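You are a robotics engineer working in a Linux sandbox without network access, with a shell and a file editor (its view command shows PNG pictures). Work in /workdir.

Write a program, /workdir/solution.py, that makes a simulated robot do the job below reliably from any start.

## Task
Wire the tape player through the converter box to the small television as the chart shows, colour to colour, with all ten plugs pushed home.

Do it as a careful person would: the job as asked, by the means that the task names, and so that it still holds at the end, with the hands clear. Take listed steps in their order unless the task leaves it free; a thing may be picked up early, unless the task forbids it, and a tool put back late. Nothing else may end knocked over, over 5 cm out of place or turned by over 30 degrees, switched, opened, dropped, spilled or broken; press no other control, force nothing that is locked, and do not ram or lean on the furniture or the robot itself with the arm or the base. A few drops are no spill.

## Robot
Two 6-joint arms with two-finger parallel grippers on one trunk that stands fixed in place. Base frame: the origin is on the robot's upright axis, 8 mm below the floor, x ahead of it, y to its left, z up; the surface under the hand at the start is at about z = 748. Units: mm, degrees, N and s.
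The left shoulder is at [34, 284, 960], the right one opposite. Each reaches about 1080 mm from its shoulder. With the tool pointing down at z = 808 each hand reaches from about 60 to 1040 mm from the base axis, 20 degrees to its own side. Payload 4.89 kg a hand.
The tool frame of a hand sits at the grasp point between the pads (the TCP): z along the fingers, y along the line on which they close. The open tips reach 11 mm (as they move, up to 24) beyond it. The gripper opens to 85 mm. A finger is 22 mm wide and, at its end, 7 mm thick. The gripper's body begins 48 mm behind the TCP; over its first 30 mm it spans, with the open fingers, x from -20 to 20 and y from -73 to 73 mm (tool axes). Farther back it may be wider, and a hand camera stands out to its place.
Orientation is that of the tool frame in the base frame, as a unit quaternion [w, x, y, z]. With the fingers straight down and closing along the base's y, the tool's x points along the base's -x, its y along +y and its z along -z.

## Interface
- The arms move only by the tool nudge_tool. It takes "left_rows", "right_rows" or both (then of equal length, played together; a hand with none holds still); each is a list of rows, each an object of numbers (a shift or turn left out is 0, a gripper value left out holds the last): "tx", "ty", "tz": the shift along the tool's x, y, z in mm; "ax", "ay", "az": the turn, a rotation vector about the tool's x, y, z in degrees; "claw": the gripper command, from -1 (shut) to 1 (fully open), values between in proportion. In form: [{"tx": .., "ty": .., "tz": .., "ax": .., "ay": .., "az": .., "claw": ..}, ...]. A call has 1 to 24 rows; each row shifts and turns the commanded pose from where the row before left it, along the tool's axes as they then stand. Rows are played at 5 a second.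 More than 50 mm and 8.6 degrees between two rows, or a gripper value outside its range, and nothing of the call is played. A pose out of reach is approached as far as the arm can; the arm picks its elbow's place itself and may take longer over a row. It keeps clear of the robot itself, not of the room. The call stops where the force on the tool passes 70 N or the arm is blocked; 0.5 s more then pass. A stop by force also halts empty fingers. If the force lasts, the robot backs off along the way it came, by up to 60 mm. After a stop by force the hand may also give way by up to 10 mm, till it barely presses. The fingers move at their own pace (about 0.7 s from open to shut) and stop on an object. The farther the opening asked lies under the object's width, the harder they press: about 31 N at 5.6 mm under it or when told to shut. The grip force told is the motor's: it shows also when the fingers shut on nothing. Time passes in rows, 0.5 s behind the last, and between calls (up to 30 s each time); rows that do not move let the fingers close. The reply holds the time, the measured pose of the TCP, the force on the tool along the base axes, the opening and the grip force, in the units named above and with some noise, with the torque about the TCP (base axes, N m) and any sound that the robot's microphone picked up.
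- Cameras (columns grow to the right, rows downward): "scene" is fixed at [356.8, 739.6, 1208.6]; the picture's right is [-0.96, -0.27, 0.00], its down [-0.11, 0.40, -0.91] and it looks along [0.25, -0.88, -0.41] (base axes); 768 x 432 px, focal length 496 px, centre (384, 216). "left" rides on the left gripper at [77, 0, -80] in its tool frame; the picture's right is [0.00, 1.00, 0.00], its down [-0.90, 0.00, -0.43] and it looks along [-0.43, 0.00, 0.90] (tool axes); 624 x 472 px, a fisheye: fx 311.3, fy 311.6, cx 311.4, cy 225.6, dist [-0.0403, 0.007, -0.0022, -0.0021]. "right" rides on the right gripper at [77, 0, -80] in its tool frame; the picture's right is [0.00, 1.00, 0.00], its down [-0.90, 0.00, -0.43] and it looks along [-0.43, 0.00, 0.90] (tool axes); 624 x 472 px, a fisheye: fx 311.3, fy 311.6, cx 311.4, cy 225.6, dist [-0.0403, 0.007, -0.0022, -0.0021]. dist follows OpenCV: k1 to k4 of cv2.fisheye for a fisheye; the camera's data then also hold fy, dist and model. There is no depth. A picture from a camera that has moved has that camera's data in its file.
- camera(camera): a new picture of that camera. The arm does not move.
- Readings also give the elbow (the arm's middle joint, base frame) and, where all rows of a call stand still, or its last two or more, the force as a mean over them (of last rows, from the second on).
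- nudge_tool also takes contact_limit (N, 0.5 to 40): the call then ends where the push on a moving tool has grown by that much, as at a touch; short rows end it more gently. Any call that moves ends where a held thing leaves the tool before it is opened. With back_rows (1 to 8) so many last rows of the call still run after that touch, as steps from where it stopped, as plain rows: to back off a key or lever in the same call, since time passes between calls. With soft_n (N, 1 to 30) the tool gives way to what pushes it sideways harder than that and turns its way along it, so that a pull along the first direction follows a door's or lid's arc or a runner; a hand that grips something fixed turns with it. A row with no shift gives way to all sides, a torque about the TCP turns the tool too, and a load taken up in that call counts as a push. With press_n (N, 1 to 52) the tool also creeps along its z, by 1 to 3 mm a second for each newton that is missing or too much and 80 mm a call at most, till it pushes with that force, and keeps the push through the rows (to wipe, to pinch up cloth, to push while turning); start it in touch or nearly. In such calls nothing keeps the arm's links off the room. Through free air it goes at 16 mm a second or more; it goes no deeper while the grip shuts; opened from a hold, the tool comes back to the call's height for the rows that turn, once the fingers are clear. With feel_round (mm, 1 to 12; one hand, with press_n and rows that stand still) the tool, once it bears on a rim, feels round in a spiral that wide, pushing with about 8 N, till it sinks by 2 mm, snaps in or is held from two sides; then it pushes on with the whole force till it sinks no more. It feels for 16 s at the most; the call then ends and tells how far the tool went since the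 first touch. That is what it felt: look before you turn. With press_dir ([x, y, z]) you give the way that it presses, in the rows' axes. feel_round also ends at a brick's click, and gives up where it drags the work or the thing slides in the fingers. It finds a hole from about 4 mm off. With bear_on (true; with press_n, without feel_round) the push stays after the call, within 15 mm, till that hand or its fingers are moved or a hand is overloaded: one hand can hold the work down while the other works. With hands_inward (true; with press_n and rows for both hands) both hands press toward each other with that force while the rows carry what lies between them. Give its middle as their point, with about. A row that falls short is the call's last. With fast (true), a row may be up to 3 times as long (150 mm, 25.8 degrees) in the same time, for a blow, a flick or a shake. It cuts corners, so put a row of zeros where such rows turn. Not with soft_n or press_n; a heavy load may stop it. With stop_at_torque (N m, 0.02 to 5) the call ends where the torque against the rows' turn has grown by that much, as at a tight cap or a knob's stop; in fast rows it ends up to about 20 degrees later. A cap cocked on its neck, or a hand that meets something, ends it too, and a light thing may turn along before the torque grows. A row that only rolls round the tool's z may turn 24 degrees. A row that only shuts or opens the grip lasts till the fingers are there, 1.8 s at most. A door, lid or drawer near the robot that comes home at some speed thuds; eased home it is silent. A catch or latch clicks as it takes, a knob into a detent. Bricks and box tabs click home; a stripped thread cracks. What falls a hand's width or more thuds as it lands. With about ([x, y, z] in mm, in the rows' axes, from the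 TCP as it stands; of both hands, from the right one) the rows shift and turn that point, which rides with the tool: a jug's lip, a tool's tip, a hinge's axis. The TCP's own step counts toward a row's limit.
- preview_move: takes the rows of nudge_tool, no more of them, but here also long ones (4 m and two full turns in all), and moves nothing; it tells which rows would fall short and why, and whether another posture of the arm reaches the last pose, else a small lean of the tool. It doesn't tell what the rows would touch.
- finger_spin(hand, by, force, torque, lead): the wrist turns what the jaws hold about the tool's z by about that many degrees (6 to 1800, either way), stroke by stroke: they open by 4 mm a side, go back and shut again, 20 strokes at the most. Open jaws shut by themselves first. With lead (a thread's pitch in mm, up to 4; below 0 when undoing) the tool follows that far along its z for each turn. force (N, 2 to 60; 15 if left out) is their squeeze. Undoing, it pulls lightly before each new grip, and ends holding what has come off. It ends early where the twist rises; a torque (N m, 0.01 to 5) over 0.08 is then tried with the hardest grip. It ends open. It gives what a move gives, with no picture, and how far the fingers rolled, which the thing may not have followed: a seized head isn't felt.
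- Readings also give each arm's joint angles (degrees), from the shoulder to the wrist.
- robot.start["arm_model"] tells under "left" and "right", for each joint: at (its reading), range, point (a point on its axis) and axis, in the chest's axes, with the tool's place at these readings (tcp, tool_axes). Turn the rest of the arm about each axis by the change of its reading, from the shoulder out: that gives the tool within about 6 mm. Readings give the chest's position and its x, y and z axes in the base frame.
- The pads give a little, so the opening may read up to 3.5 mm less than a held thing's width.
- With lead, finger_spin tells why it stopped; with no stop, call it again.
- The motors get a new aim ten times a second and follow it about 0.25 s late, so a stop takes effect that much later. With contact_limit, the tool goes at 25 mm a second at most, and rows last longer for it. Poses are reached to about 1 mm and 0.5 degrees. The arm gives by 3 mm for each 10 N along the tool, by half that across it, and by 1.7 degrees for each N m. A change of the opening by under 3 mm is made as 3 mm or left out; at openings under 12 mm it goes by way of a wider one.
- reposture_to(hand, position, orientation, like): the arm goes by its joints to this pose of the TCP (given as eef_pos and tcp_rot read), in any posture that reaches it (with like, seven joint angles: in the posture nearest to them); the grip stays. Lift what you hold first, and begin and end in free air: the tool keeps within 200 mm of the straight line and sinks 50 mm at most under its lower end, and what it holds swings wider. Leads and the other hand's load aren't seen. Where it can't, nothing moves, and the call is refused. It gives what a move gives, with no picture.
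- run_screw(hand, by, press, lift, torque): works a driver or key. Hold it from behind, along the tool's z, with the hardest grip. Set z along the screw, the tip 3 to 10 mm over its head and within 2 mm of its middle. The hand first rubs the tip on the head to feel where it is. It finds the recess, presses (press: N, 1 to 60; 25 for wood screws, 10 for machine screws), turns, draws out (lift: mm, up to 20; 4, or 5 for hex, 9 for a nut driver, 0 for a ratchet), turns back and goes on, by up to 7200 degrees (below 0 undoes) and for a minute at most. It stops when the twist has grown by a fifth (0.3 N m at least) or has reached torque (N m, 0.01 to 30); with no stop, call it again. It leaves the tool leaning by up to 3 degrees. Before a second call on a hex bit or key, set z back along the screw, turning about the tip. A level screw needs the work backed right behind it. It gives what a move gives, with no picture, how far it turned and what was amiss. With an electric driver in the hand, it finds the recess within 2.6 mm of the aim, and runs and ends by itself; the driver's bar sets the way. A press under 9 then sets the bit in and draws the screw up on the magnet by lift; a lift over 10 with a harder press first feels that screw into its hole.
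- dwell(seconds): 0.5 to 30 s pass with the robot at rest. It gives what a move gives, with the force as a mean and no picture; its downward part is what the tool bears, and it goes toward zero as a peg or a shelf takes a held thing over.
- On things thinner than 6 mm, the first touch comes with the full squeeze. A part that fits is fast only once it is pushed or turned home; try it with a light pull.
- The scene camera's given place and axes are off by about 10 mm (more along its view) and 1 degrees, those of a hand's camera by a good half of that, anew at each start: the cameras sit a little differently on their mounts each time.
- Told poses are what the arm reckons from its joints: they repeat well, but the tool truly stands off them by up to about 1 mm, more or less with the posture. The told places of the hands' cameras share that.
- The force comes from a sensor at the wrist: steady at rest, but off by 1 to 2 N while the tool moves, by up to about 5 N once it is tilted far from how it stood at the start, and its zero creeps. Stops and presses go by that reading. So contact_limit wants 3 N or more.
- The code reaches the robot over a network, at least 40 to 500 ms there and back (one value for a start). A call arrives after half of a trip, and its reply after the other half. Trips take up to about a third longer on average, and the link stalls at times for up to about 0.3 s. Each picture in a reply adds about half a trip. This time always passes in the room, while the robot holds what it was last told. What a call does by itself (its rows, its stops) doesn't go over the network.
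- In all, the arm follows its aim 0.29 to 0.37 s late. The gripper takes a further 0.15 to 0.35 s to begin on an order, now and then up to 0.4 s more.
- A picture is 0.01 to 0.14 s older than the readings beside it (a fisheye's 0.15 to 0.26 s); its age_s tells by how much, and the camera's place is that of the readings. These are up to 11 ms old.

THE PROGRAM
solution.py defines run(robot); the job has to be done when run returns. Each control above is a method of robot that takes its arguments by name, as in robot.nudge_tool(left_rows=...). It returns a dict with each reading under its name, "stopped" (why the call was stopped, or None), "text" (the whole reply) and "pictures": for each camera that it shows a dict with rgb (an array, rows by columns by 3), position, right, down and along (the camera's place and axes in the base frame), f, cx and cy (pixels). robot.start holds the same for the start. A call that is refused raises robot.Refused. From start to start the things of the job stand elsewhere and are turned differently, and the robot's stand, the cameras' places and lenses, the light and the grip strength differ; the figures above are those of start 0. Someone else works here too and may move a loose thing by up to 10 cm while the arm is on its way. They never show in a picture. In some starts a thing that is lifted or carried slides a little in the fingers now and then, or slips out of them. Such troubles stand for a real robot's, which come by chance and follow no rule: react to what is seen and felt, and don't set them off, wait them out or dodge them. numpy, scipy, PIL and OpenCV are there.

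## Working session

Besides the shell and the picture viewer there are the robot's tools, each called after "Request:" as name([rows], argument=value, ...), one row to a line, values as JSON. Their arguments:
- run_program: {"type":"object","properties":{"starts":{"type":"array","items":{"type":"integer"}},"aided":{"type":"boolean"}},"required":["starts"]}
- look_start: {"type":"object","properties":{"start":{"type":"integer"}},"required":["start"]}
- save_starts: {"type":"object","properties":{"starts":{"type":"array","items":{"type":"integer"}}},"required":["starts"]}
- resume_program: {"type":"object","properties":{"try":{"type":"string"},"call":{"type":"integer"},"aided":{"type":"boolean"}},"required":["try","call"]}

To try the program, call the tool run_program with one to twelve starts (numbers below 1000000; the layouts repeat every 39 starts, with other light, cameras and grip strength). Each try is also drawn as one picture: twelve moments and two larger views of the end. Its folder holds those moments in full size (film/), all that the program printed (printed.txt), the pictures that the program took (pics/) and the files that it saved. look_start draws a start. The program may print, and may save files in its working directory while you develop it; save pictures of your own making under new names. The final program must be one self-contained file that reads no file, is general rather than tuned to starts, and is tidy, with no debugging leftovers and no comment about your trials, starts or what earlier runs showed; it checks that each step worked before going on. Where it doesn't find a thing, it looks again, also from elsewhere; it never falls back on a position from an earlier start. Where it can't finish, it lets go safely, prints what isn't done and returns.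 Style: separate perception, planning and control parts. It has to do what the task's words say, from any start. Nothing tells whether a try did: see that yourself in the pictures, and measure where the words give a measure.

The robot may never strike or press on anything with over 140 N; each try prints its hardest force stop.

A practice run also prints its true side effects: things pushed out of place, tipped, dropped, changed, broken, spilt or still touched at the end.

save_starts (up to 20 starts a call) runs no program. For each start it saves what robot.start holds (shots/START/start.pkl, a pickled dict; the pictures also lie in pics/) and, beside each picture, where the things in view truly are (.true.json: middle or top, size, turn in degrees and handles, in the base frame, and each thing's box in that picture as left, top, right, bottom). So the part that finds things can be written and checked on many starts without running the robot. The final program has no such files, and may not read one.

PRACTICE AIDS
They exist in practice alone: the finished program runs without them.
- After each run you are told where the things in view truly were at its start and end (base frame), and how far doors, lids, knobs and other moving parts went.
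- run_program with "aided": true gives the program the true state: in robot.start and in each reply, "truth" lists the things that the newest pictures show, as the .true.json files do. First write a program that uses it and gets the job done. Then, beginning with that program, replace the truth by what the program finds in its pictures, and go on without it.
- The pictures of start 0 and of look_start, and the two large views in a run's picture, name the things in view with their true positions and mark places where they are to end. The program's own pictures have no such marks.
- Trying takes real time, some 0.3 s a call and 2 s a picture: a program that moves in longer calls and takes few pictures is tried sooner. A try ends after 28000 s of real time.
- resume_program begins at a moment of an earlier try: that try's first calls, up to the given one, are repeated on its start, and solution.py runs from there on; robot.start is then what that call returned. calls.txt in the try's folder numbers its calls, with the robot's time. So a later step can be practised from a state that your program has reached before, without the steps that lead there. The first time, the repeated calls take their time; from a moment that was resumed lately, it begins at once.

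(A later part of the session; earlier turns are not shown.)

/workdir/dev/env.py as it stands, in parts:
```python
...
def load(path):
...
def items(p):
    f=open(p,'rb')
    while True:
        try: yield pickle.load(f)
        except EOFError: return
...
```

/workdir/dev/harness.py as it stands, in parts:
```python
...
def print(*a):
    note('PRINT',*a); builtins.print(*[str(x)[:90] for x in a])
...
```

```bash
cd /workdir && cmp solution.py dev/final_2.py && echo same && ls runs | tail -15 && cat runs/037_start1017/printed.txt
```

```text
same
034_start1007
035_start1006
036_start167
037_start1013
037_start1014
037_start1015
037_start1016
037_start1017
037_start1018
037_start1019
037_start1020
037_start1021
037_start1022
037_start1023
037_start1024
grey lead: stopped in row 3 (right hand): the held thing left the tool; the commanded pose is now the measured one
grey lead: the grey plug in the converter isn't home
grey lead: the grey plug in the converter isn't home
grey lead: the grey plug in the converter won't go home
grey lead: the grey plug in the converter has to be put in again
yellow lead: the fingers shut to 0 mm instead of 4 mm
All ten plugs are home.
```

View /workdir/runs/037_start1017/film.png

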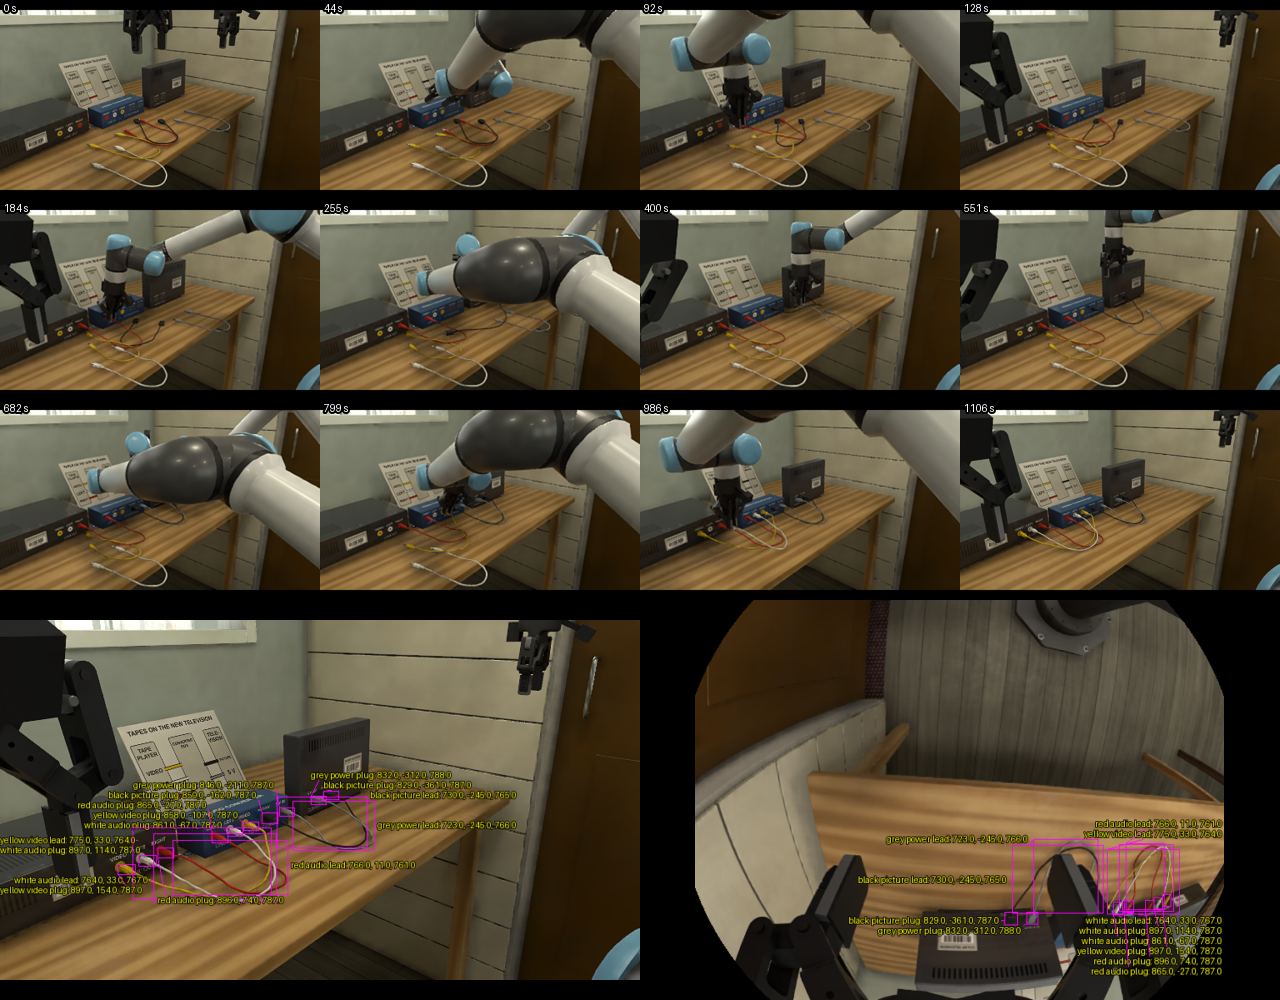

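```bash
cd /workdir && ls runs/037_start1017 && ls runs/037_start1017/pics | wc -l && wc -l runs/037_start1017/calls.txt && sed -n 1,5p runs/037_start1017/calls.txt | cut -c1-200 && grep -n -i "left the\|stopped" runs/037_start1017/calls.txt | cut -c1-200 | head -20
```

```text
calls.txt
film
film.png
pics
printed.txt
solution.py
364
775 runs/037_start1017/calls.txt
1 2.9 s nudge_tool
2 4.6 s nudge_tool
3 8.5 s nudge_tool
4 8.6 s camera
5 11.2 s nudge_tool
```

Request:
run_program(starts=[1025,1026,1027,1028,1029,1030,1031,1032,1033,1034,1035,1036])

```text
start 1025: the program ran to its end; ended at 951 s after 618 calls; force stops 0; side effects: none; picture: runs/038_start1025/film.png
truly, at the start (base frame, mm): white audio lead middle [611.0, 281.0, 745.0]; white audio plug middle [730.0, 349.0, 746.0], turned -84.0 degrees; white audio plug middle [734.0, 240.0, 747.0], turned -83.0 degrees; yellow video lead middle [609.0, 194.0, 743.0]; yellow video plug middle [743.0, 195.0, 746.0], turned -113.0 degrees; yellow video plug middle [699.0, 94.0, 746.0], turned -114.0 degrees; red audio lead middle [628.0, 48.0, 743.0]; red audio plug middle [760.0, 25.0, 746.0], turned -124.0 degrees; red audio plug middle [699.0, -66.0, 746.0], turned -124.0 degrees; black picture lead middle [605.0, -167.0, 743.0]; black picture plug middle [731.0, -129.0, 746.0], turned -98.0 degrees; black picture plug middle [716.0, -238.0, 746.0], turned -98.0 degrees; grey power lead middle [632.0, -280.0, 743.0]; grey power plug middle [773.0, -288.0, 746.0], turned -128.0 degrees; grey power plug middle [705.0, -375.0, 746.0], turned -128.0 degrees; small television middle [889.0, -350.0, 839.0], turned -94.0 degrees
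truly, at the end (base frame, mm): white audio lead middle [727.0, 105.0, 763.0]; white audio plug middle [858.0, 188.0, 783.0], turned -87.0 degrees; white audio plug middle [829.0, 9.0, 782.0], turned -94.0 degrees; yellow video lead middle [736.0, 104.0, 761.0]; yellow video plug middle [856.0, 228.0, 782.0], turned -87.0 degrees; yellow video plug middle [826.0, -30.0, 782.0], turned -94.0 degrees; red audio lead middle [727.0, 97.0, 759.0]; red audio plug middle [860.0, 148.0, 782.0], turned -87.0 degrees; red audio plug middle [831.0, 49.0, 782.0], turned -93.0 degrees; black picture lead middle [704.0, -188.0, 760.0]; black picture plug middle [820.0, -86.0, 782.0], turned -92.0 degrees; black picture plug middle [807.0, -294.0, 782.0], turned -96.0 degrees; grey power lead middle [697.0, -195.0, 760.0]; grey power plug middle [817.0, -135.0, 782.0], turned -94.0 degrees; grey power plug middle [810.0, -245.0, 783.0], turned -93.0 degrees
All ten plugs are home.

start 1026: the program ran to its end; ended at 1117 s after 716 calls; force stops 0; side effects: none; picture: runs/038_start1026/film.png
truly, at the start (base frame, mm): white audio lead middle [486.0, 110.0, 733.0]; white audio plug middle [596.0, 186.0, 739.0], turned -79.0 degrees; white audio plug middle [616.0, 78.0, 739.0], turned -80.0 degrees; yellow video lead middle [600.0, 110.0, 737.0]; yellow video plug middle [721.0, 179.0, 739.0], turned -93.0 degrees; yellow video plug middle [716.0, 68.0, 739.0], turned -93.0 degrees; red audio lead middle [622.0, -53.0, 735.0]; red audio plug middle [743.0, 5.0, 739.0], turned -88.0 degrees; red audio plug middle [746.0, -106.0, 739.0], turned -88.0 degrees; black picture lead middle [616.0, -124.0, 736.0]; black picture plug middle [730.0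, -60.0, 739.0], turned -84.0 degrees; black picture plug middle [741.0, -169.0, 739.0], turned -84.0 degrees; grey power lead middle [650.0, -353.0, 735.0]; grey power plug middle [774.0, -308.0, 739.0], turned -95.0 degrees; grey power plug middle [764.0, -418.0, 739.0], turned -95.0 degrees; tape player middle [896.0, 273.0, 778.0], turned -86.0 degrees
truly, at the end (base frame, mm): white audio lead middle [662.0, 63.0, 754.0]; white audio plug middle [771.0, 165.0, 775.0], turned -86.0 degrees; white audio plug middle [783.0, -15.0, 775.0], turned -86.0 degrees; yellow video lead middle [676.0, 60.0, 753.0]; yellow video plug middle [769.0, 205.0, 774.0], turned -86.0 degrees; yellow video plug middle [785.0, -54.0, 775.0], turned -87.0 degrees; red audio lead middle [705.0, 5.0, 758.0]; red audio plug middle [774.0, 125.0, 774.0], turned -86.0 degrees; red audio plug middle [780.0, 25.0, 774.0], turned -86.0 degrees; black picture lead middle [710.0, -195.0, 752.0]; black picture plug middle [786.0, -109.0, 775.0], turned -87.0 degrees; black picture plug middle [826.0, -315.0, 775.0], turned -92.0 degrees; grey power lead middle [693.0, -232.0, 752.0]; grey power plug middle [790.0, -160.0, 774.0], turned -86.0 degrees; grey power plug middle [825.0, -266.0, 774.0], turned -88.0 degrees
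black lead: the lead is held back
yellow lead: the lead is held back
All ten plugs are home.

start 1027: the program ran to its end; ended at 1110 s after 610 calls; force stops 0; side effects: none; picture: runs/038_start1027/film.png
truly, at the start (base frame, mm): white audio lead middle [521.0, 399.0, 738.0]; white audio plug middle [655.0, 388.0, 742.0], turned -119.0 degrees; white audio plug middle [602.0, 292.0, 742.0], turned -119.0 degrees; yellow video lead middle [625.0, 167.0, 738.0]; yellow video plug middle [726.0, 255.0, 742.0], turned -73.0 degrees; yellow video plug middle [758.0, 150.0, 742.0], turned -73.0 degrees; red audio lead middle [585.0, 33.0, 738.0]; red audio plug middle [698.0, 105.0, 742.0], turned -82.0 degrees; red audio plug middle [714.0, -4.0, 742.0], turned -82.0 degrees; black picture lead middle [645.0, -114.0, 738.0]; black picture plug middle [771.0, -54.0, 741.0], turned -98.0 degrees; black picture plug middle [754.0, -163.0, 741.0], turned -98.0 degrees; grey power lead middle [553.0, -242.0, 738.0]; grey power plug middle [650.0, -153.0, 742.0], turned -72.0 degrees; grey power plug middle [684.0, -258.0, 741.0], turned -72.0 degrees; small television middle [919.0, -275.0, 834.0], turned -87.0 degrees
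truly, at the end (base frame, mm): white audio lead middle [682.0, 164.0, 757.0]; white audio plug middle [790.0, 265.0, 777.0], turned -88.0 degrees; white audio plug middle [803.0, 79.0, 777.0], turned -87.0 degrees; yellow video lead middle [695.0, 166.0, 755.0]; yellow video plug middle [789.0, 305.0, 777.0], turned -88.0 degrees; yellow video plug middle [805.0, 39.0, 777.0], turned -87.0 degrees; red audio lead middle [678.0, 163.0, 753.0]; red audio plug middle [792.0, 225.0, 777.0], turned -88.0 degrees; red audio plug middle [800.0, 119.0, 777.0], turned -87.0 degrees; black picture lead middle [714.0, -145.0, 754.0]; black picture plug middle [805.0, -16.0, 777.0], turned -87.0 degrees; black picture plug middle [832.0, -229.0, 777.0], turned -88.0 degrees; grey power lead middle [702.0, -130.0, 756.0]; grey power plug middle [808.0, -66.0, 777.0], turned -87.0 degrees; grey power plug middle [829.0, -180.0, 777.0], turned -87.0 degrees
All ten plugs are home.

start 1028: the program ran to its end; ended at 1135 s after 716 calls; force stops 0; side effects: none; picture: runs/038_start1028/film.png
truly, at the start (base frame, mm): white audio lead middle [443.0, 203.0, 738.0]; white audio plug middle [575.0, 213.0, 748.0], turned -110.0 degrees; white audio plug middle [538.0, 110.0, 748.0], turned -110.0 degrees; yellow video lead middle [576.0, 102.0, 744.0]; yellow video plug middle [705.0, 140.0, 748.0], turned -98.0 degrees; yellow video plug middle [690.0, 31.0, 748.0], turned -98.0 degrees; red audio lead middle [566.0, -146.0, 745.0]; red audio plug middle [693.0, -103.0, 748.0], turned -98.0 degrees; red audio plug middle [678.0, -212.0, 748.0], turned -98.0 degrees; black picture lead middle [459.0, -172.0, 744.0]; black picture plug middle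 [541.0, -70.0, 748.0], turned -63.0 degrees; black picture plug middle [590.0, -168.0, 748.0], turned -63.0 degrees; grey power lead middle [509.0, -390.0, 744.0]; grey power plug middle [626.0, -330.0, 748.0], turned -88.0 degrees; grey power plug middle [630.0, -440.0, 748.0], turned -88.0 degrees; small television middle [784.0, -424.0, 841.0], turned -97.0 degrees
truly, at the end (base frame, mm): white audio lead middle [631.0, 44.0, 764.0]; white audio plug middle [757.0, 127.0, 784.0], turned -92.0 degrees; white audio plug middle [735.0, -55.0, 784.0], turned -95.0 degrees; yellow video lead middle [642.0, 46.0, 762.0]; yellow video plug middle [759.0, 167.0, 784.0], turned -92.0 degrees; yellow video plug middle [732.0, -95.0, 784.0], turned -95.0 degrees; red audio lead middle [630.0, 37.0, 760.0]; red audio plug middle [756.0, 87.0, 784.0], turned -92.0 degrees; red audio plug middle [738.0, -15.0, 784.0], turned -94.0 degrees; black picture lead middle [607.0, -247.0, 762.0]; black picture plug middle [725.0, -150.0, 784.0], turned -93.0 degrees; black picture plug middle [706.0, -365.0, 783.0], turned -98.0 degrees; grey power lead middle [601.0, -244.0, 762.0]; grey power plug middle [722.0, -199.0, 784.0], turned -94.0 degrees; grey power plug middle [712.0, -315.0, 784.0], turned -97.0 degrees; small television middle [784.0, -424.0, 841.0], turned -97.0 degrees
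white lead: the fingers came down on something
All ten plugs are home.

start 1029: the program ran to its end; ended at 995 s after 615 calls; force stops 0; side effects: none; picture: runs/038_start1029/film.png
truly, at the start (base frame, mm): white audio lead middle [444.0, 396.0, 749.0]; white audio plug middle [577.0, 403.0, 754.0], turned -111.0 degrees; white audio plug middle [538.0, 301.0, 754.0], turned -111.0 degrees; yellow video lead middle [563.0, 144.0, 750.0]; yellow video plug middle [654.0, 243.0, 754.0], turned -67.0 degrees; yellow video plug middle [697.0, 142.0, 754.0], turned -67.0 degrees; red audio lead middle [546.0, 6.0, 750.0]; red audio plug middle [650.0, 89.0, 754.0], turned -76.0 degrees; red audio plug middle [678.0, -17.0, 754.0], turned -76.0 degrees; black picture lead middle [575.0, -192.0, 750.0]; black picture plug middle [640.0, -78.0, 753.0], turned -55.0 degrees; black picture plug middle [704.0, -168.0, 753.0], turned -55.0 degrees; grey power lead middle [510.0, -342.0, 750.0]; grey power plug middle [576.0, -228.0, 754.0], turned -55.0 degrees; grey power plug middle [639.0, -318.0, 753.0], turned -55.0 degrees; small television middle [849.0, -279.0, 846.0], turned -84.0 degrees
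truly, at the end (base frame, mm): white audio lead middle [629.0, 156.0, 770.0]; white audio plug middle [746.0, 258.0, 790.0], turned -78.0 degrees; white audio plug middle [744.0, 75.0, 789.0], turned -86.0 degrees; yellow video lead middle [639.0, 157.0, 767.0]; yellow video plug middle [737.0, 297.0, 789.0], turned -78.0 degrees; yellow video plug middle [747.0, 35.0, 789.0], turned -86.0 degrees; red audio lead middle [630.0, 152.0, 765.0]; red audio plug middle [754.0, 219.0, 789.0], turned -78.0 degrees; red audio plug middle [741.0, 115.0, 789.0], turned -85.0 degrees; black picture lead middle [646.0, -141.0, 767.0]; black picture plug middle [749.0, -20.0, 790.0], turned -84.0 degrees; black picture plug middle [759.0, -238.0, 789.0], turned -85.0 degrees; grey power lead middle [637.0, -135.0, 769.0]; grey power plug middle [753.0, -70.0, 789.0], turned -85.0 degrees; grey power plug middle [753.0, -189.0, 790.0], turned -83.0 degrees
All ten plugs are home.

start 1030: the program ran to its end; ended at 1176 s after 732 calls; force stops 0; side effects: none; picture: runs/038_start1030/film.png
truly, at the start (base frame, mm): white audio lead middle [508.0, 496.0, 745.0]; white audio plug middle [642.0, 492.0, 748.0], turned -116.0 degrees; white audio plug middle [594.0, 393.0, 748.0], turned -116.0 degrees; yellow video lead middle [454.0, 197.0, 743.0]; yellow video plug middle [587.0, 208.0, 748.0], turned -109.0 degrees; yellow video plug middle [551.0, 105.0, 748.0], turned -109.0 degrees; red audio lead middle [578.0, 81.0, 745.0]; red audio plug middle [671.0, 178.0, 748.0], turned -68.0 degrees; red audio plug middle [712.0, 76.0, 748.0], turned -68.0 degrees; black picture lead middle [537.0, -89.0, 745.0]; black picture plug middle [637.0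, -3.0, 748.0], turned -74.0 degrees; black picture plug middle [667.0, -108.0, 748.0], turned -74.0 degrees; grey power lead middle [584.0, -225.0, 745.0]; grey power plug middle [710.0, -187.0, 748.0], turned -98.0 degrees; grey power plug middle [694.0, -296.0, 748.0], turned -98.0 degrees; tape player middle [831.0, 441.0, 787.0], turned -83.0 degrees
truly, at the end (base frame, mm): white audio lead middle [614.0, 220.0, 764.0]; white audio plug middle [713.0, 326.0, 784.0], turned -83.0 degrees; white audio plug middle [745.0, 144.0, 784.0], turned -85.0 degrees; yellow video lead middle [624.0, 227.0, 765.0]; yellow video plug middle [708.0, 365.0, 784.0], turned -82.0 degrees; yellow video plug middle [748.0, 105.0, 784.0], turned -86.0 degrees; red audio lead middle [617.0, 220.0, 765.0]; red audio plug middle [717.0, 286.0, 784.0], turned -83.0 degrees; red audio plug middle [741.0, 184.0, 784.0], turned -84.0 degrees; black picture lead middle [646.0, -62.0, 760.0]; black picture plug middle [751.0, 49.0, 784.0], turned -85.0 degrees; black picture plug middle [759.0, -164.0, 784.0], turned -88.0 degrees; grey power lead middle [639.0, -61.0, 762.0]; grey power plug middle [755.0, -1.0, 783.0], turned -85.0 degrees; grey power plug middle [757.0, -115.0, 784.0], turned -87.0 degrees
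yellow lead: the lead is held back
yellow lead: the fingers shut to 6 mm instead of 12 mm
All ten plugs are home.

start 1031: the program ran to its end; ended at 939 s after 626 calls; force stops 0; side effects: none; picture: runs/038_start1031/film.png
truly, at the start (base frame, mm): white audio lead middle [584.0, 251.0, 744.0]; white audio plug middle [698.0, 321.0, 747.0], turned -83.0 degrees; white audio plug middle [712.0, 212.0, 747.0], turned -83.0 degrees; yellow video lead middle [541.0, 44.0, 744.0]; yellow video plug middle [616.0, 156.0, 747.0], turned -58.0 degrees; yellow video plug middle [674.0, 62.0, 747.0], turned -58.0 degrees; red audio lead middle [572.0, -171.0, 744.0]; red audio plug middle [668.0, -78.0, 747.0], turned -70.0 degrees; red audio plug middle [705.0, -181.0, 747.0], turned -70.0 degrees; black picture lead middle [517.0, -219.0, 745.0]; black picture plug middle [626.0, -144.0, 747.0], turned -80.0 degrees; black picture plug middle [644.0, -253.0, 747.0], turned -81.0 degrees; grey power lead middle [493.0, -260.0, 743.0]; grey power plug middle [606.0, -191.0, 747.0], turned -83.0 degrees; grey power plug middle [619.0, -300.0, 747.0], turned -83.0 degrees; small television middle [845.0, -339.0, 840.0], turned -84.0 degrees
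truly, at the end (base frame, mm): white audio lead middle [642.0, 87.0, 762.0]; white audio plug middle [765.0, 179.0, 783.0], turned -88.0 degrees; white audio plug middle [750.0, -7.0, 783.0], turned -89.0 degrees; yellow video lead middle [658.0, 81.0, 757.0]; yellow video plug middle [763.0, 219.0, 783.0], turned -88.0 degrees; yellow video plug middle [751.0, -47.0, 783.0], turned -89.0 degrees; red audio lead middle [649.0, 60.0, 757.0]; red audio plug middle [766.0, 139.0, 783.0], turned -88.0 degrees; red audio plug middle [749.0, 33.0, 783.0], turned -89.0 degrees; black picture lead middle [641.0, -205.0, 761.0]; black picture plug middle [749.0, -102.0, 783.0], turned -88.0 degrees; black picture plug middle [755.0, -297.0, 783.0], turned -85.0 degrees; grey power lead middle [633.0, -209.0, 762.0]; grey power plug middle [751.0, -152.0, 783.0], turned -89.0 degrees; grey power plug middle [750.0, -248.0, 783.0], turned -84.0 degrees
All ten plugs are home.

start 1032: the program ran to its end; ended at 1100 s after 753 calls; force stops 0; side effects: none; picture: runs/038_start1032/film.png
truly, at the start (base frame, mm): white audio lead middle [653.0, 331.0, 748.0]; white audio plug middle [783.0, 364.0, 751.0], turned -100.0 degrees; white audio plug middle [764.0, 256.0, 751.0], turned -100.0 degrees; yellow video lead middle [589.0, 19.0, 748.0]; yellow video plug middle [715.0, 65.0, 751.0], turned -94.0 degrees; yellow video plug middle [706.0, -45.0, 751.0], turned -94.0 degrees; red audio lead middle [599.0, -33.0, 748.0]; red audio plug middle [723.0, 18.0, 751.0], turned -92.0 degrees; red audio plug middle [720.0, -92.0, 751.0], turned -92.0 degrees; black picture lead middle [532.0, -195.0, 748.0]; black picture plug middle [648.0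, -136.0, 751.0], turned -91.0 degrees; black picture plug middle [655.0, -246.0, 751.0], turned -89.0 degrees; grey power lead middle [476.0, -211.0, 747.0]; grey power plug middle [599.0, -197.0, 751.0], turned -113.0 degrees; grey power plug middle [579.0, -304.0, 751.0], turned -109.0 degrees; tape player middle [938.0, 271.0, 790.0], turned -95.0 degrees
truly, at the end (base frame, mm): white audio lead middle [681.0, 97.0, 767.0]; white audio plug middle [811.0, 175.0, 787.0], turned -92.0 degrees; white audio plug middle [782.0, -3.0, 787.0], turned -95.0 degrees; yellow video lead middle [693.0, 95.0, 764.0]; yellow video plug middle [813.0, 214.0, 787.0], turned -92.0 degrees; yellow video plug middle [779.0, -43.0, 787.0], turned -95.0 degrees; red audio lead middle [682.0, 109.0, 763.0]; red audio plug middle [810.0, 135.0, 787.0], turned -92.0 degrees; red audio plug middle [785.0, 37.0, 787.0], turned -95.0 degrees; black picture lead middle [647.0, -184.0, 765.0]; black picture plug middle [771.0, -97.0, 787.0], turned -95.0 degrees; black picture plug middle [745.0, -296.0, 786.0], turned -99.0 degrees; grey power lead middle [643.0, -178.0, 767.0]; grey power plug middle [767.0, -147.0, 787.0], turned -95.0 degrees; grey power plug middle [752.0, -246.0, 787.0], turned -98.0 degrees; small television middle [821.0, -357.0, 844.0], turned -98.0 degrees
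red lead: the red plug in the player isn't home
All ten plugs are home.

start 1033: the program ran to its end; ended at 1205 s after 656 calls; force stops 0; side effects: none; picture: runs/038_start1033/film.png
truly, at the start (base frame, mm): white audio lead middle [641.0, 239.0, 742.0]; white audio plug middle [722.0, 346.0, 746.0], turned -62.0 degrees; white audio plug middle [774.0, 249.0, 746.0], turned -62.0 degrees; yellow video lead middle [613.0, 180.0, 743.0]; yellow video plug middle [689.0, 291.0, 746.0], turned -58.0 degrees; yellow video plug middle [746.0, 197.0, 746.0], turned -59.0 degrees; red audio lead middle [685.0, 40.0, 743.0]; red audio plug middle [794.0, 117.0, 746.0], turned -79.0 degrees; red audio plug middle [816.0, 8.0, 746.0], turned -80.0 degrees; black picture lead middle [682.0, -30.0, 742.0]; black picture plug middle [770.0, 67.0, 746.0], turned -67.0 degrees; black picture plug middle [813.0, -34.0, 746.0], turned -67.0 degrees; grey power lead middle [630.0, -115.0, 744.0]; grey power plug middle [758.0, -98.0, 746.0], turned -110.0 degrees; grey power plug middle [729.0, -205.0, 746.0], turned -106.0 degrees; tape player middle [947.0, 402.0, 785.0], turned -85.0 degrees
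truly, at the end (base frame, mm): white audio lead middle [720.0, 201.0, 760.0]; white audio plug middle [832.0, 288.0, 782.0], turned -83.0 degrees; white audio plug middle [839.0, 112.0, 782.0], turned -85.0 degrees; yellow video lead middle [732.0, 185.0, 760.0]; yellow video plug middle [828.0, 328.0, 782.0], turned -83.0 degrees; yellow video plug middle [842.0, 73.0, 782.0], turned -85.0 degrees; red audio lead middle [742.0, 142.0, 757.0]; red audio plug middle [837.0, 248.0, 782.0], turned -83.0 degrees; red audio plug middle [835.0, 152.0, 781.0], turned -85.0 degrees; black picture lead middle [750.0, -97.0, 760.0]; black picture plug middle [844.0, 17.0, 782.0], turned -84.0 degrees; black picture plug middle [876.0, -193.0, 781.0], turned -92.0 degrees; grey power lead middle [746.0, -93.0, 761.0]; grey power plug middle [848.0, -32.0, 782.0], turned -85.0 degrees; grey power plug middle [877.0, -143.0, 782.0], turned -91.0 degrees
All ten plugs are home.

start 1034: the program ran to its end; ended at 1187 s after 750 calls; force stops 0; side effects: none; picture: runs/038_start1034/film.png
truly, at the start (base frame, mm): white audio lead middle [568.0, 197.0, 732.0]; white audio plug middle [691.0, 246.0, 736.0], turned -92.0 degrees; white audio plug middle [688.0, 136.0, 737.0], turned -94.0 degrees; yellow video lead middle [666.0, 164.0, 733.0]; yellow video plug middle [791.0, 214.0, 736.0], turned -93.0 degrees; yellow video plug middle [786.0, 104.0, 736.0], turned -93.0 degrees; red audio lead middle [674.0, -32.0, 733.0]; red audio plug middle [781.0, 49.0, 736.0], turned -77.0 degrees; red audio plug middle [805.0, -59.0, 736.0], turned -77.0 degrees; black picture lead middle [672.0, -92.0, 734.0]; black picture plug middle [777.0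, -13.0, 736.0], turned -77.0 degrees; black picture plug middle [800.0, -120.0, 736.0], turned -79.0 degrees; grey power lead middle [630.0, -277.0, 733.0]; grey power plug middle [762.0, -266.0, 736.0], turned -110.0 degrees; grey power plug middle [724.0, -369.0, 736.0], turned -110.0 degrees; small television middle [963.0, -339.0, 829.0], turned -91.0 degrees
truly, at the end (base frame, mm): white audio lead middle [744.0, 106.0, 751.0]; white audio plug middle [875.0, 199.0, 772.0], turned -79.0 degrees; white audio plug middle [844.0, 17.0, 772.0], turned -87.0 degrees; yellow video lead middle [753.0, 108.0, 750.0]; yellow video plug middle [868.0, 238.0, 772.0], turned -79.0 degrees; yellow video plug middle [846.0, -23.0, 772.0], turned -87.0 degrees; red audio lead middle [750.0, 106.0, 749.0]; red audio plug middle [882.0, 160.0, 772.0], turned -80.0 degrees; red audio plug middle [842.0, 57.0, 772.0], turned -87.0 degrees; black picture lead middle [757.0, -167.0, 755.0]; black picture plug middle [846.0, -78.0, 772.0], turned -87.0 degrees; black picture plug middle [879.0, -286.0, 772.0], turned -94.0 degrees; grey power lead middle [748.0, -191.0, 753.0]; grey power plug middle [849.0, -128.0, 772.0], turned -87.0 degrees; grey power plug middle [881.0, -238.0, 773.0], turned -91.0 degrees
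white lead: another cord hangs on the plug
All ten plugs are home.

start 1035: the program ran to its end; ended at 1028 s after 616 calls; force stops 0; side effects: none; picture: runs/038_start1035/film.png
truly, at the start (base frame, mm): white audio lead middle [701.0, 111.0, 740.0]; white audio plug middle [785.0, 215.0, 743.0], turned -63.0 degrees; white audio plug middle [835.0, 117.0, 743.0], turned -63.0 degrees; yellow video lead middle [564.0, 20.0, 736.0]; yellow video plug middle [689.0, 68.0, 744.0], turned -93.0 degrees; yellow video plug middle [683.0, -41.0, 743.0], turned -93.0 degrees; red audio lead middle [660.0, -171.0, 741.0]; red audio plug middle [779.0, -109.0, 743.0], turned -83.0 degrees; red audio plug middle [785.0, -219.0, 743.0], turned -87.0 degrees; black picture lead middle [676.0, -136.0, 740.0]; black picture plug middle [771.0, -54.0, 743.0], turned -79.0 degrees; black picture plug middle [812.0, -158.0, 743.0], turned -74.0 degrees; grey power lead middle [652.0, -409.0, 740.0]; grey power plug middle [770.0, -350.0, 743.0], turned -88.0 degrees; grey power plug middle [773.0, -460.0, 743.0], turned -88.0 degrees; small television middle [907.0, -389.0, 836.0], turned -95.0 degrees
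truly, at the end (base frame, mm): white audio lead middle [755.0, 73.0, 757.0]; white audio plug middle [877.0, 150.0, 780.0], turned -95.0 degrees; white audio plug middle [859.0, -28.0, 779.0], turned -96.0 degrees; yellow video lead middle [764.0, 69.0, 757.0]; yellow video plug middle [881.0, 189.0, 779.0], turned -94.0 degrees; yellow video plug middle [855.0, -68.0, 779.0], turned -96.0 degrees; red audio lead middle [760.0, 77.0, 767.0]; red audio plug middle [874.0, 110.0, 779.0], turned -95.0 degrees; red audio plug middle [862.0, 11.0, 779.0], turned -95.0 degrees; black picture lead middle [728.0, -217.0, 757.0]; black picture plug middle [847.0, -123.0, 779.0], turned -95.0 degrees; black picture plug middle [827.0, -332.0, 779.0], turned -96.0 degrees; grey power lead middle [721.0, -214.0, 758.0]; grey power plug middle [843.0, -172.0, 778.0], turned -96.0 degrees; grey power plug middle [832.0, -282.0, 780.0], turned -96.0 degrees
All ten plugs are home.

start 1036: the program ran to its end; ended at 938 s after 616 calls; force stops 0; side effects: none; picture: runs/038_start1036/film.png
truly, at the start (base frame, mm): white audio lead middle [536.0, 207.0, 747.0]; white audio plug middle [615.0, 317.0, 754.0], turned -60.0 degrees; white audio plug middle [668.0, 220.0, 754.0], turned -60.0 degrees; yellow video lead middle [643.0, 185.0, 751.0]; yellow video plug middle [745.0, 272.0, 754.0], turned -74.0 degrees; yellow video plug middle [775.0, 166.0, 754.0], turned -74.0 degrees; red audio lead middle [640.0, 13.0, 752.0]; red audio plug middle [729.0, 113.0, 754.0], turned -66.0 degrees; red audio plug middle [774.0, 13.0, 754.0], turned -66.0 degrees; black picture lead middle [675.0, -42.0, 751.0]; black picture plug middle [806.0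, -38.0, 754.0], turned -113.0 degrees; black picture plug middle [763.0, -140.0, 754.0], turned -113.0 degrees; grey power lead middle [692.0, -233.0, 751.0]; grey power plug middle [823.0, -231.0, 754.0], turned -114.0 degrees; grey power plug middle [779.0, -332.0, 754.0], turned -114.0 degrees; tape player middle [951.0, 397.0, 793.0], turned -83.0 degrees
truly, at the end (base frame, mm): white audio lead middle [725.0, 177.0, 769.0]; white audio plug middle [836.0, 280.0, 790.0], turned -83.0 degrees; white audio plug middle [843.0, 98.0, 790.0], turned -83.0 degrees; yellow video lead middle [737.0, 181.0, 768.0]; yellow video plug middle [831.0, 319.0, 790.0], turned -82.0 degrees; yellow video plug middle [848.0, 58.0, 790.0], turned -83.0 degrees; red audio lead middle [723.0, 170.0, 767.0]; red audio plug middle [842.0, 240.0, 790.0], turned -82.0 degrees; red audio plug middle [838.0, 137.0, 790.0], turned -83.0 degrees; black picture lead middle [760.0, -114.0, 767.0]; black picture plug middle [852.0, 3.0, 790.0], turned -82.0 degrees; black picture plug middle [883.0, -212.0, 790.0], turned -83.0 degrees; grey power lead middle [751.0, -118.0, 769.0]; grey power plug middle [859.0, -46.0, 790.0], turned -83.0 degrees; grey power plug middle [876.0, -163.0, 790.0], turned -82.0 degrees
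All ten plugs are home.
```

```bash
cd /workdir && cat > dev/chk038.py <<'EOF'
import numpy as np
# true end places: player (white, yellow, red), converter (white, yellow, red, black, grey), tv (black, grey); tv pose if told
D={
1025:([(858,188),(856,228),(860,148)],[(829,9),(826,-30),(831,49),(820,-86),(817,-135)],[(807,-294),(810,-245)],(889,-350,-94),None),
1026:([(771,165),(769,205),(774,125)],[(783,-15),(785,-54),(780,25),(786,-109),(790,-160)],[(826,-315),(825,-266)],None,(896,273,-86)),
1027:([(790,265),(789,305),(792,225)],[(803,79),(805,39),(800,119),(805,-16),(808,-66)],[(832,-229),(829,-180)],(919,-275,-87),None),
1028:([(757,127),(759,167),(756,87)],[(735,-55),(732,-95),(738,-15),(725,-150),(722,-199)],[(706,-365),(712,-315)],(784,-424,-97),None),
1029:([(746,258),(737,297),(754,219)],[(744,75),(747,35),(741,115),(749,-20),(753,-70)],[(759,-238),(753,-189)],(849,-279,-84),None),
1030:([(713,326),(708,365),(717,286)],[(745,144),(748,105),(741,184),(751,49),(755,-1)],[(759,-164),(757,-115)],None,(831,441,-83)),
1031:([(765,179),(763,219),(766,139)],[(750,-7),(751,-47),(749,33),(749,-102),(751,-152)],[(755,-297),(750,-248)],(845,-339,-84),None),
1032:([(811,175),(813,214),(810,135)],[(782,-3),(779,-43),(785,37),(771,-97),(767,-147)],[(745,-296),(752,-246)],(821,-357,-98),(938,271,-95)),
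1033:([(832,288),(828,328),(837,248)],[(839,112),(842,73),(835,152),(844,17),(848,-32)],[(876,-193),(877,-143)],None,(947,402,-85)),
1034:([(875,199),(868,238),(882,160)],[(844,17),(846,-23),(842,57),(846,-78),(849,-128)],[(879,-286),(881,-238)],(963,-339,-91),None),
1035:([(877,150),(881,189),(874,110)],[(859,-28),(855,-68),(862,11),(847,-123),(843,-172)],[(827,-332),(832,-282)],(907,-389,-95),None),
1036:([(836,280),(831,319),(842,240)],[(843,98),(848,58),(838,137),(852,3),(859,-46)],[(883,-212),(876,-163)],None,(951,397,-83)),
}
for s,(p,c,t,tv,pl) in D.items():
    p,c,t=map(lambda a:np.array(a,float),(p,c,t))
    def off(a,b,q):
        u=(b-a)/np.linalg.norm(b-a); n=np.array([u[1],-u[0]]); n*=np.sign(n[0]); return np.round((q-a)@n,1)
    line=f"{s} player mid off line {off(p[1],p[2],p[0])}  conv off red-grey line {off(c[2],c[4],c[[0,1,3]])}"
    if tv:
        a=np.radians(tv[2]+90); n=np.array([np.cos(a),np.sin(a)])
        line+=f"  tv depth {np.round((t-tv[:2])@n,1)}"
    print(line)
EOF
python dev/chk038.py; ls runs/038_start1025/film; ls runs/038_start1025/pics | tail -20
```

```text
1025 player mid off line -0.0  conv off red-grey line [ 1.   1.  -0.7]  tv depth [-85.7 -86.1]
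1026 player mid off line -0.5  conv off red-grey line [ 0.8  0.7 -1.2]
1027 player mid off line -0.5  conv off red-grey line [ 1.3  1.5 -0.8]  tv depth [-84.5 -84.9]
1028 player mid off line -0.5  conv off red-grey line [ 0.5  1.  -1.3]  tv depth [-84.6 -84.7]
1029 player mid off line 0.5  conv off red-grey line [ 0.4  0.8 -0.8]  tv depth [-85.2 -86.1]
1030 player mid off line 0.6  conv off red-grey line [ 1.   1.  -0.2]
1031 player mid off line 0.5  conv off red-grey line [ 0.6  1.1 -1.5]  tv depth [-85.1 -85. ]
1032 player mid off line -0.5  conv off red-grey line [ 0.9  1.8 -0.9]  tv depth [-83.7 -83.8]
1033 player mid off line -0.5  conv off red-grey line [ 1.2  1.4 -0.5]
1034 player mid off line 0.0  conv off red-grey line [ 0.5  1.  -1.1]  tv depth [-84.9 -83.8]
1035 player mid off line -0.5  conv off red-grey line [ 1.   1.2 -1.1]  tv depth [-84.7 -84. ]
1036 player mid off line -0.4  conv off red-grey line [ 0.5  0.9 -1.4]
00_0s.png
01_39s.png
02_75s.png
03_114s.png
04_168s.png
05_236s.png
06_297s.png
07_414s.png
08_571s.png
09_709s.png
10_831s.png
11_951s.png
654_right.json
654_right.png
656_right.json
656_right.png
658_right.json
658_right.png
660_right.json
660_right.png
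662_right.json
662_right.png
664_right.json
664_right.png
666_right.json
666_right.png
668_right.json
668_right.png
670_right.json
670_right.png
672_right.json
672_right.png
```

```bash
cd /workdir && python - <<'EOF'
from PIL import Image, ImageDraw
import glob
fs=sorted(glob.glob('runs/038_start1025/pics/*_right.png'))[-24:]
W,H=312,236
im=Image.new('RGB',(W*6,H*4))
for i,f in enumerate(fs):
    t=Image.open(f).convert('RGB').resize((W,H)); ImageDraw.Draw(t).text((2,2),f.split('/')[-1],fill='yellow'); im.paste(t,((i%6)*W,(i//6)*H))
im.save('dev/last24.png')
EOF
```

```text
(no output)
```

View /workdir/dev/last24.png

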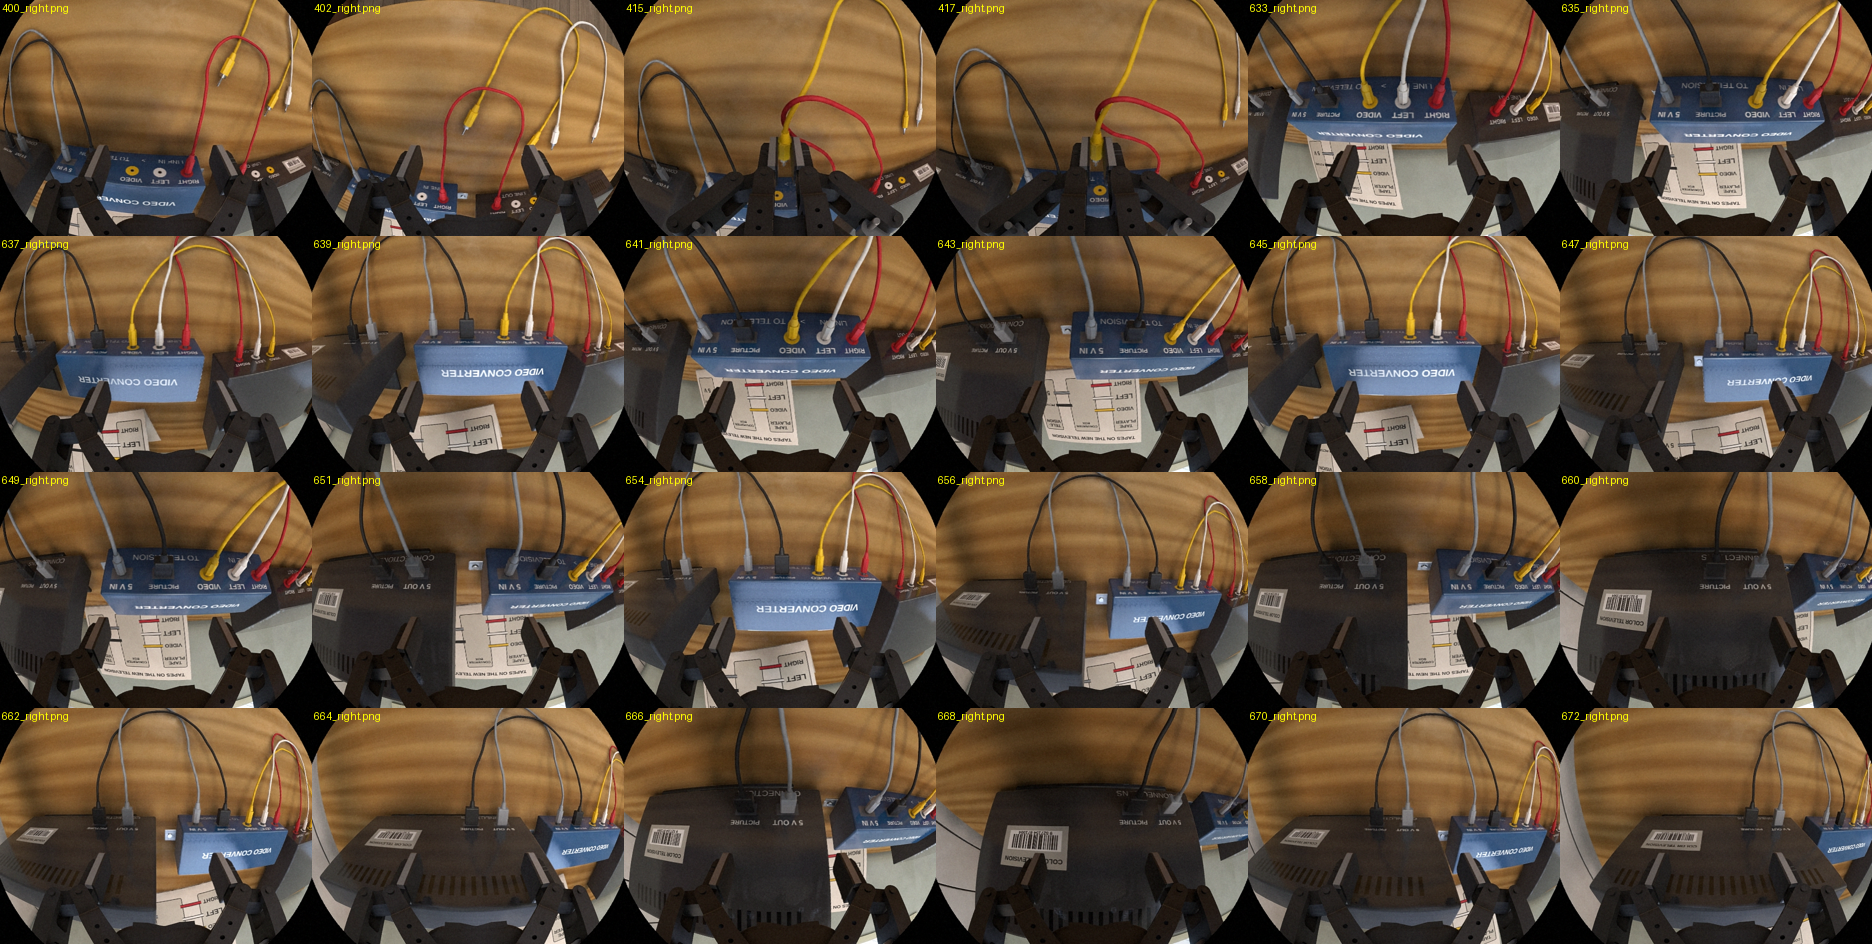

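```bash
cd /workdir && cat > dev/ends038.py <<'EOF'
import glob, json, sys, numpy as np, cv2
from PIL import Image, ImageDraw
exec(open('dev/chk038.py').read().split('for s,')[0])
Z={1025:782,1026:775,1027:777,1028:784,1029:789,1030:784,1031:783,1032:787,1033:782,1034:772,1035:779,1036:790}
def proj(c,P):
    R=np.array([c['right'],c['down'],c['along']]); q=(P-np.array(c['position']))@R.T
    r=np.hypot(q[...,0],q[...,1]); th=np.arctan2(r,q[...,2]); k=c['dist']
    td=th*(1+k[0]*th**2+k[1]*th**4+k[2]*th**6+k[3]*th**8)
    return c['f']*td*q[...,0]/r+c['cx'], c.get('fy',c['f'])*td*q[...,1]/r+c['cy']
rows=[]
for s,(p,cv,t,_,_) in D.items():
    fs=sorted(glob.glob(f'runs/038_start{s}/pics/*.json'),key=lambda f:int(f.split('/')[-1].split('_')[0]))
    fs=[f for f in fs if 'scene' not in f and 'true' not in f][-24:]
    tiles=[]
    for pts,half in ((t,50),(cv,112),(p,62)):
        a=np.array(pts,float); lo,hi=a[a[:,1].argmin()],a[a[:,1].argmax()]
        m=np.r_[(lo+hi)/2,Z[s]]; u=np.r_[(hi-lo)/np.linalg.norm(hi-lo),0]; n=np.array([u[1],-u[0],0])
        want=m-n*35+[0,0,130]
        f=min(fs,key=lambda f:np.linalg.norm(np.array(json.load(open(f))['position'])-want)); c=json.load(open(f))
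        k=3.4; X,Y=np.meshgrid(np.arange(-half,half,1/k),np.arange(-22,42,1/k)[::-1])
        x,y=proj(c,m+X[...,None]*-u+Y[...,None]*n)
        tiles.append(cv2.remap(np.array(Image.open(f[:-4]+'png').convert('RGB')),x.astype('f4'),y.astype('f4'),cv2.INTER_CUBIC))
    im=Image.fromarray((255*(np.hstack(tiles[::-1])/255.)**0.75).astype('u1')); ImageDraw.Draw(im).text((2,2),str(s),fill='yellow'); rows.append(np.array(im))
Image.fromarray(np.vstack(rows[:6])).save('dev/ends_a.png'); Image.fromarray(np.vstack(rows[6:])).save('dev/ends_b.png')
EOF
python dev/ends038.py
```

```text
(no output)
```

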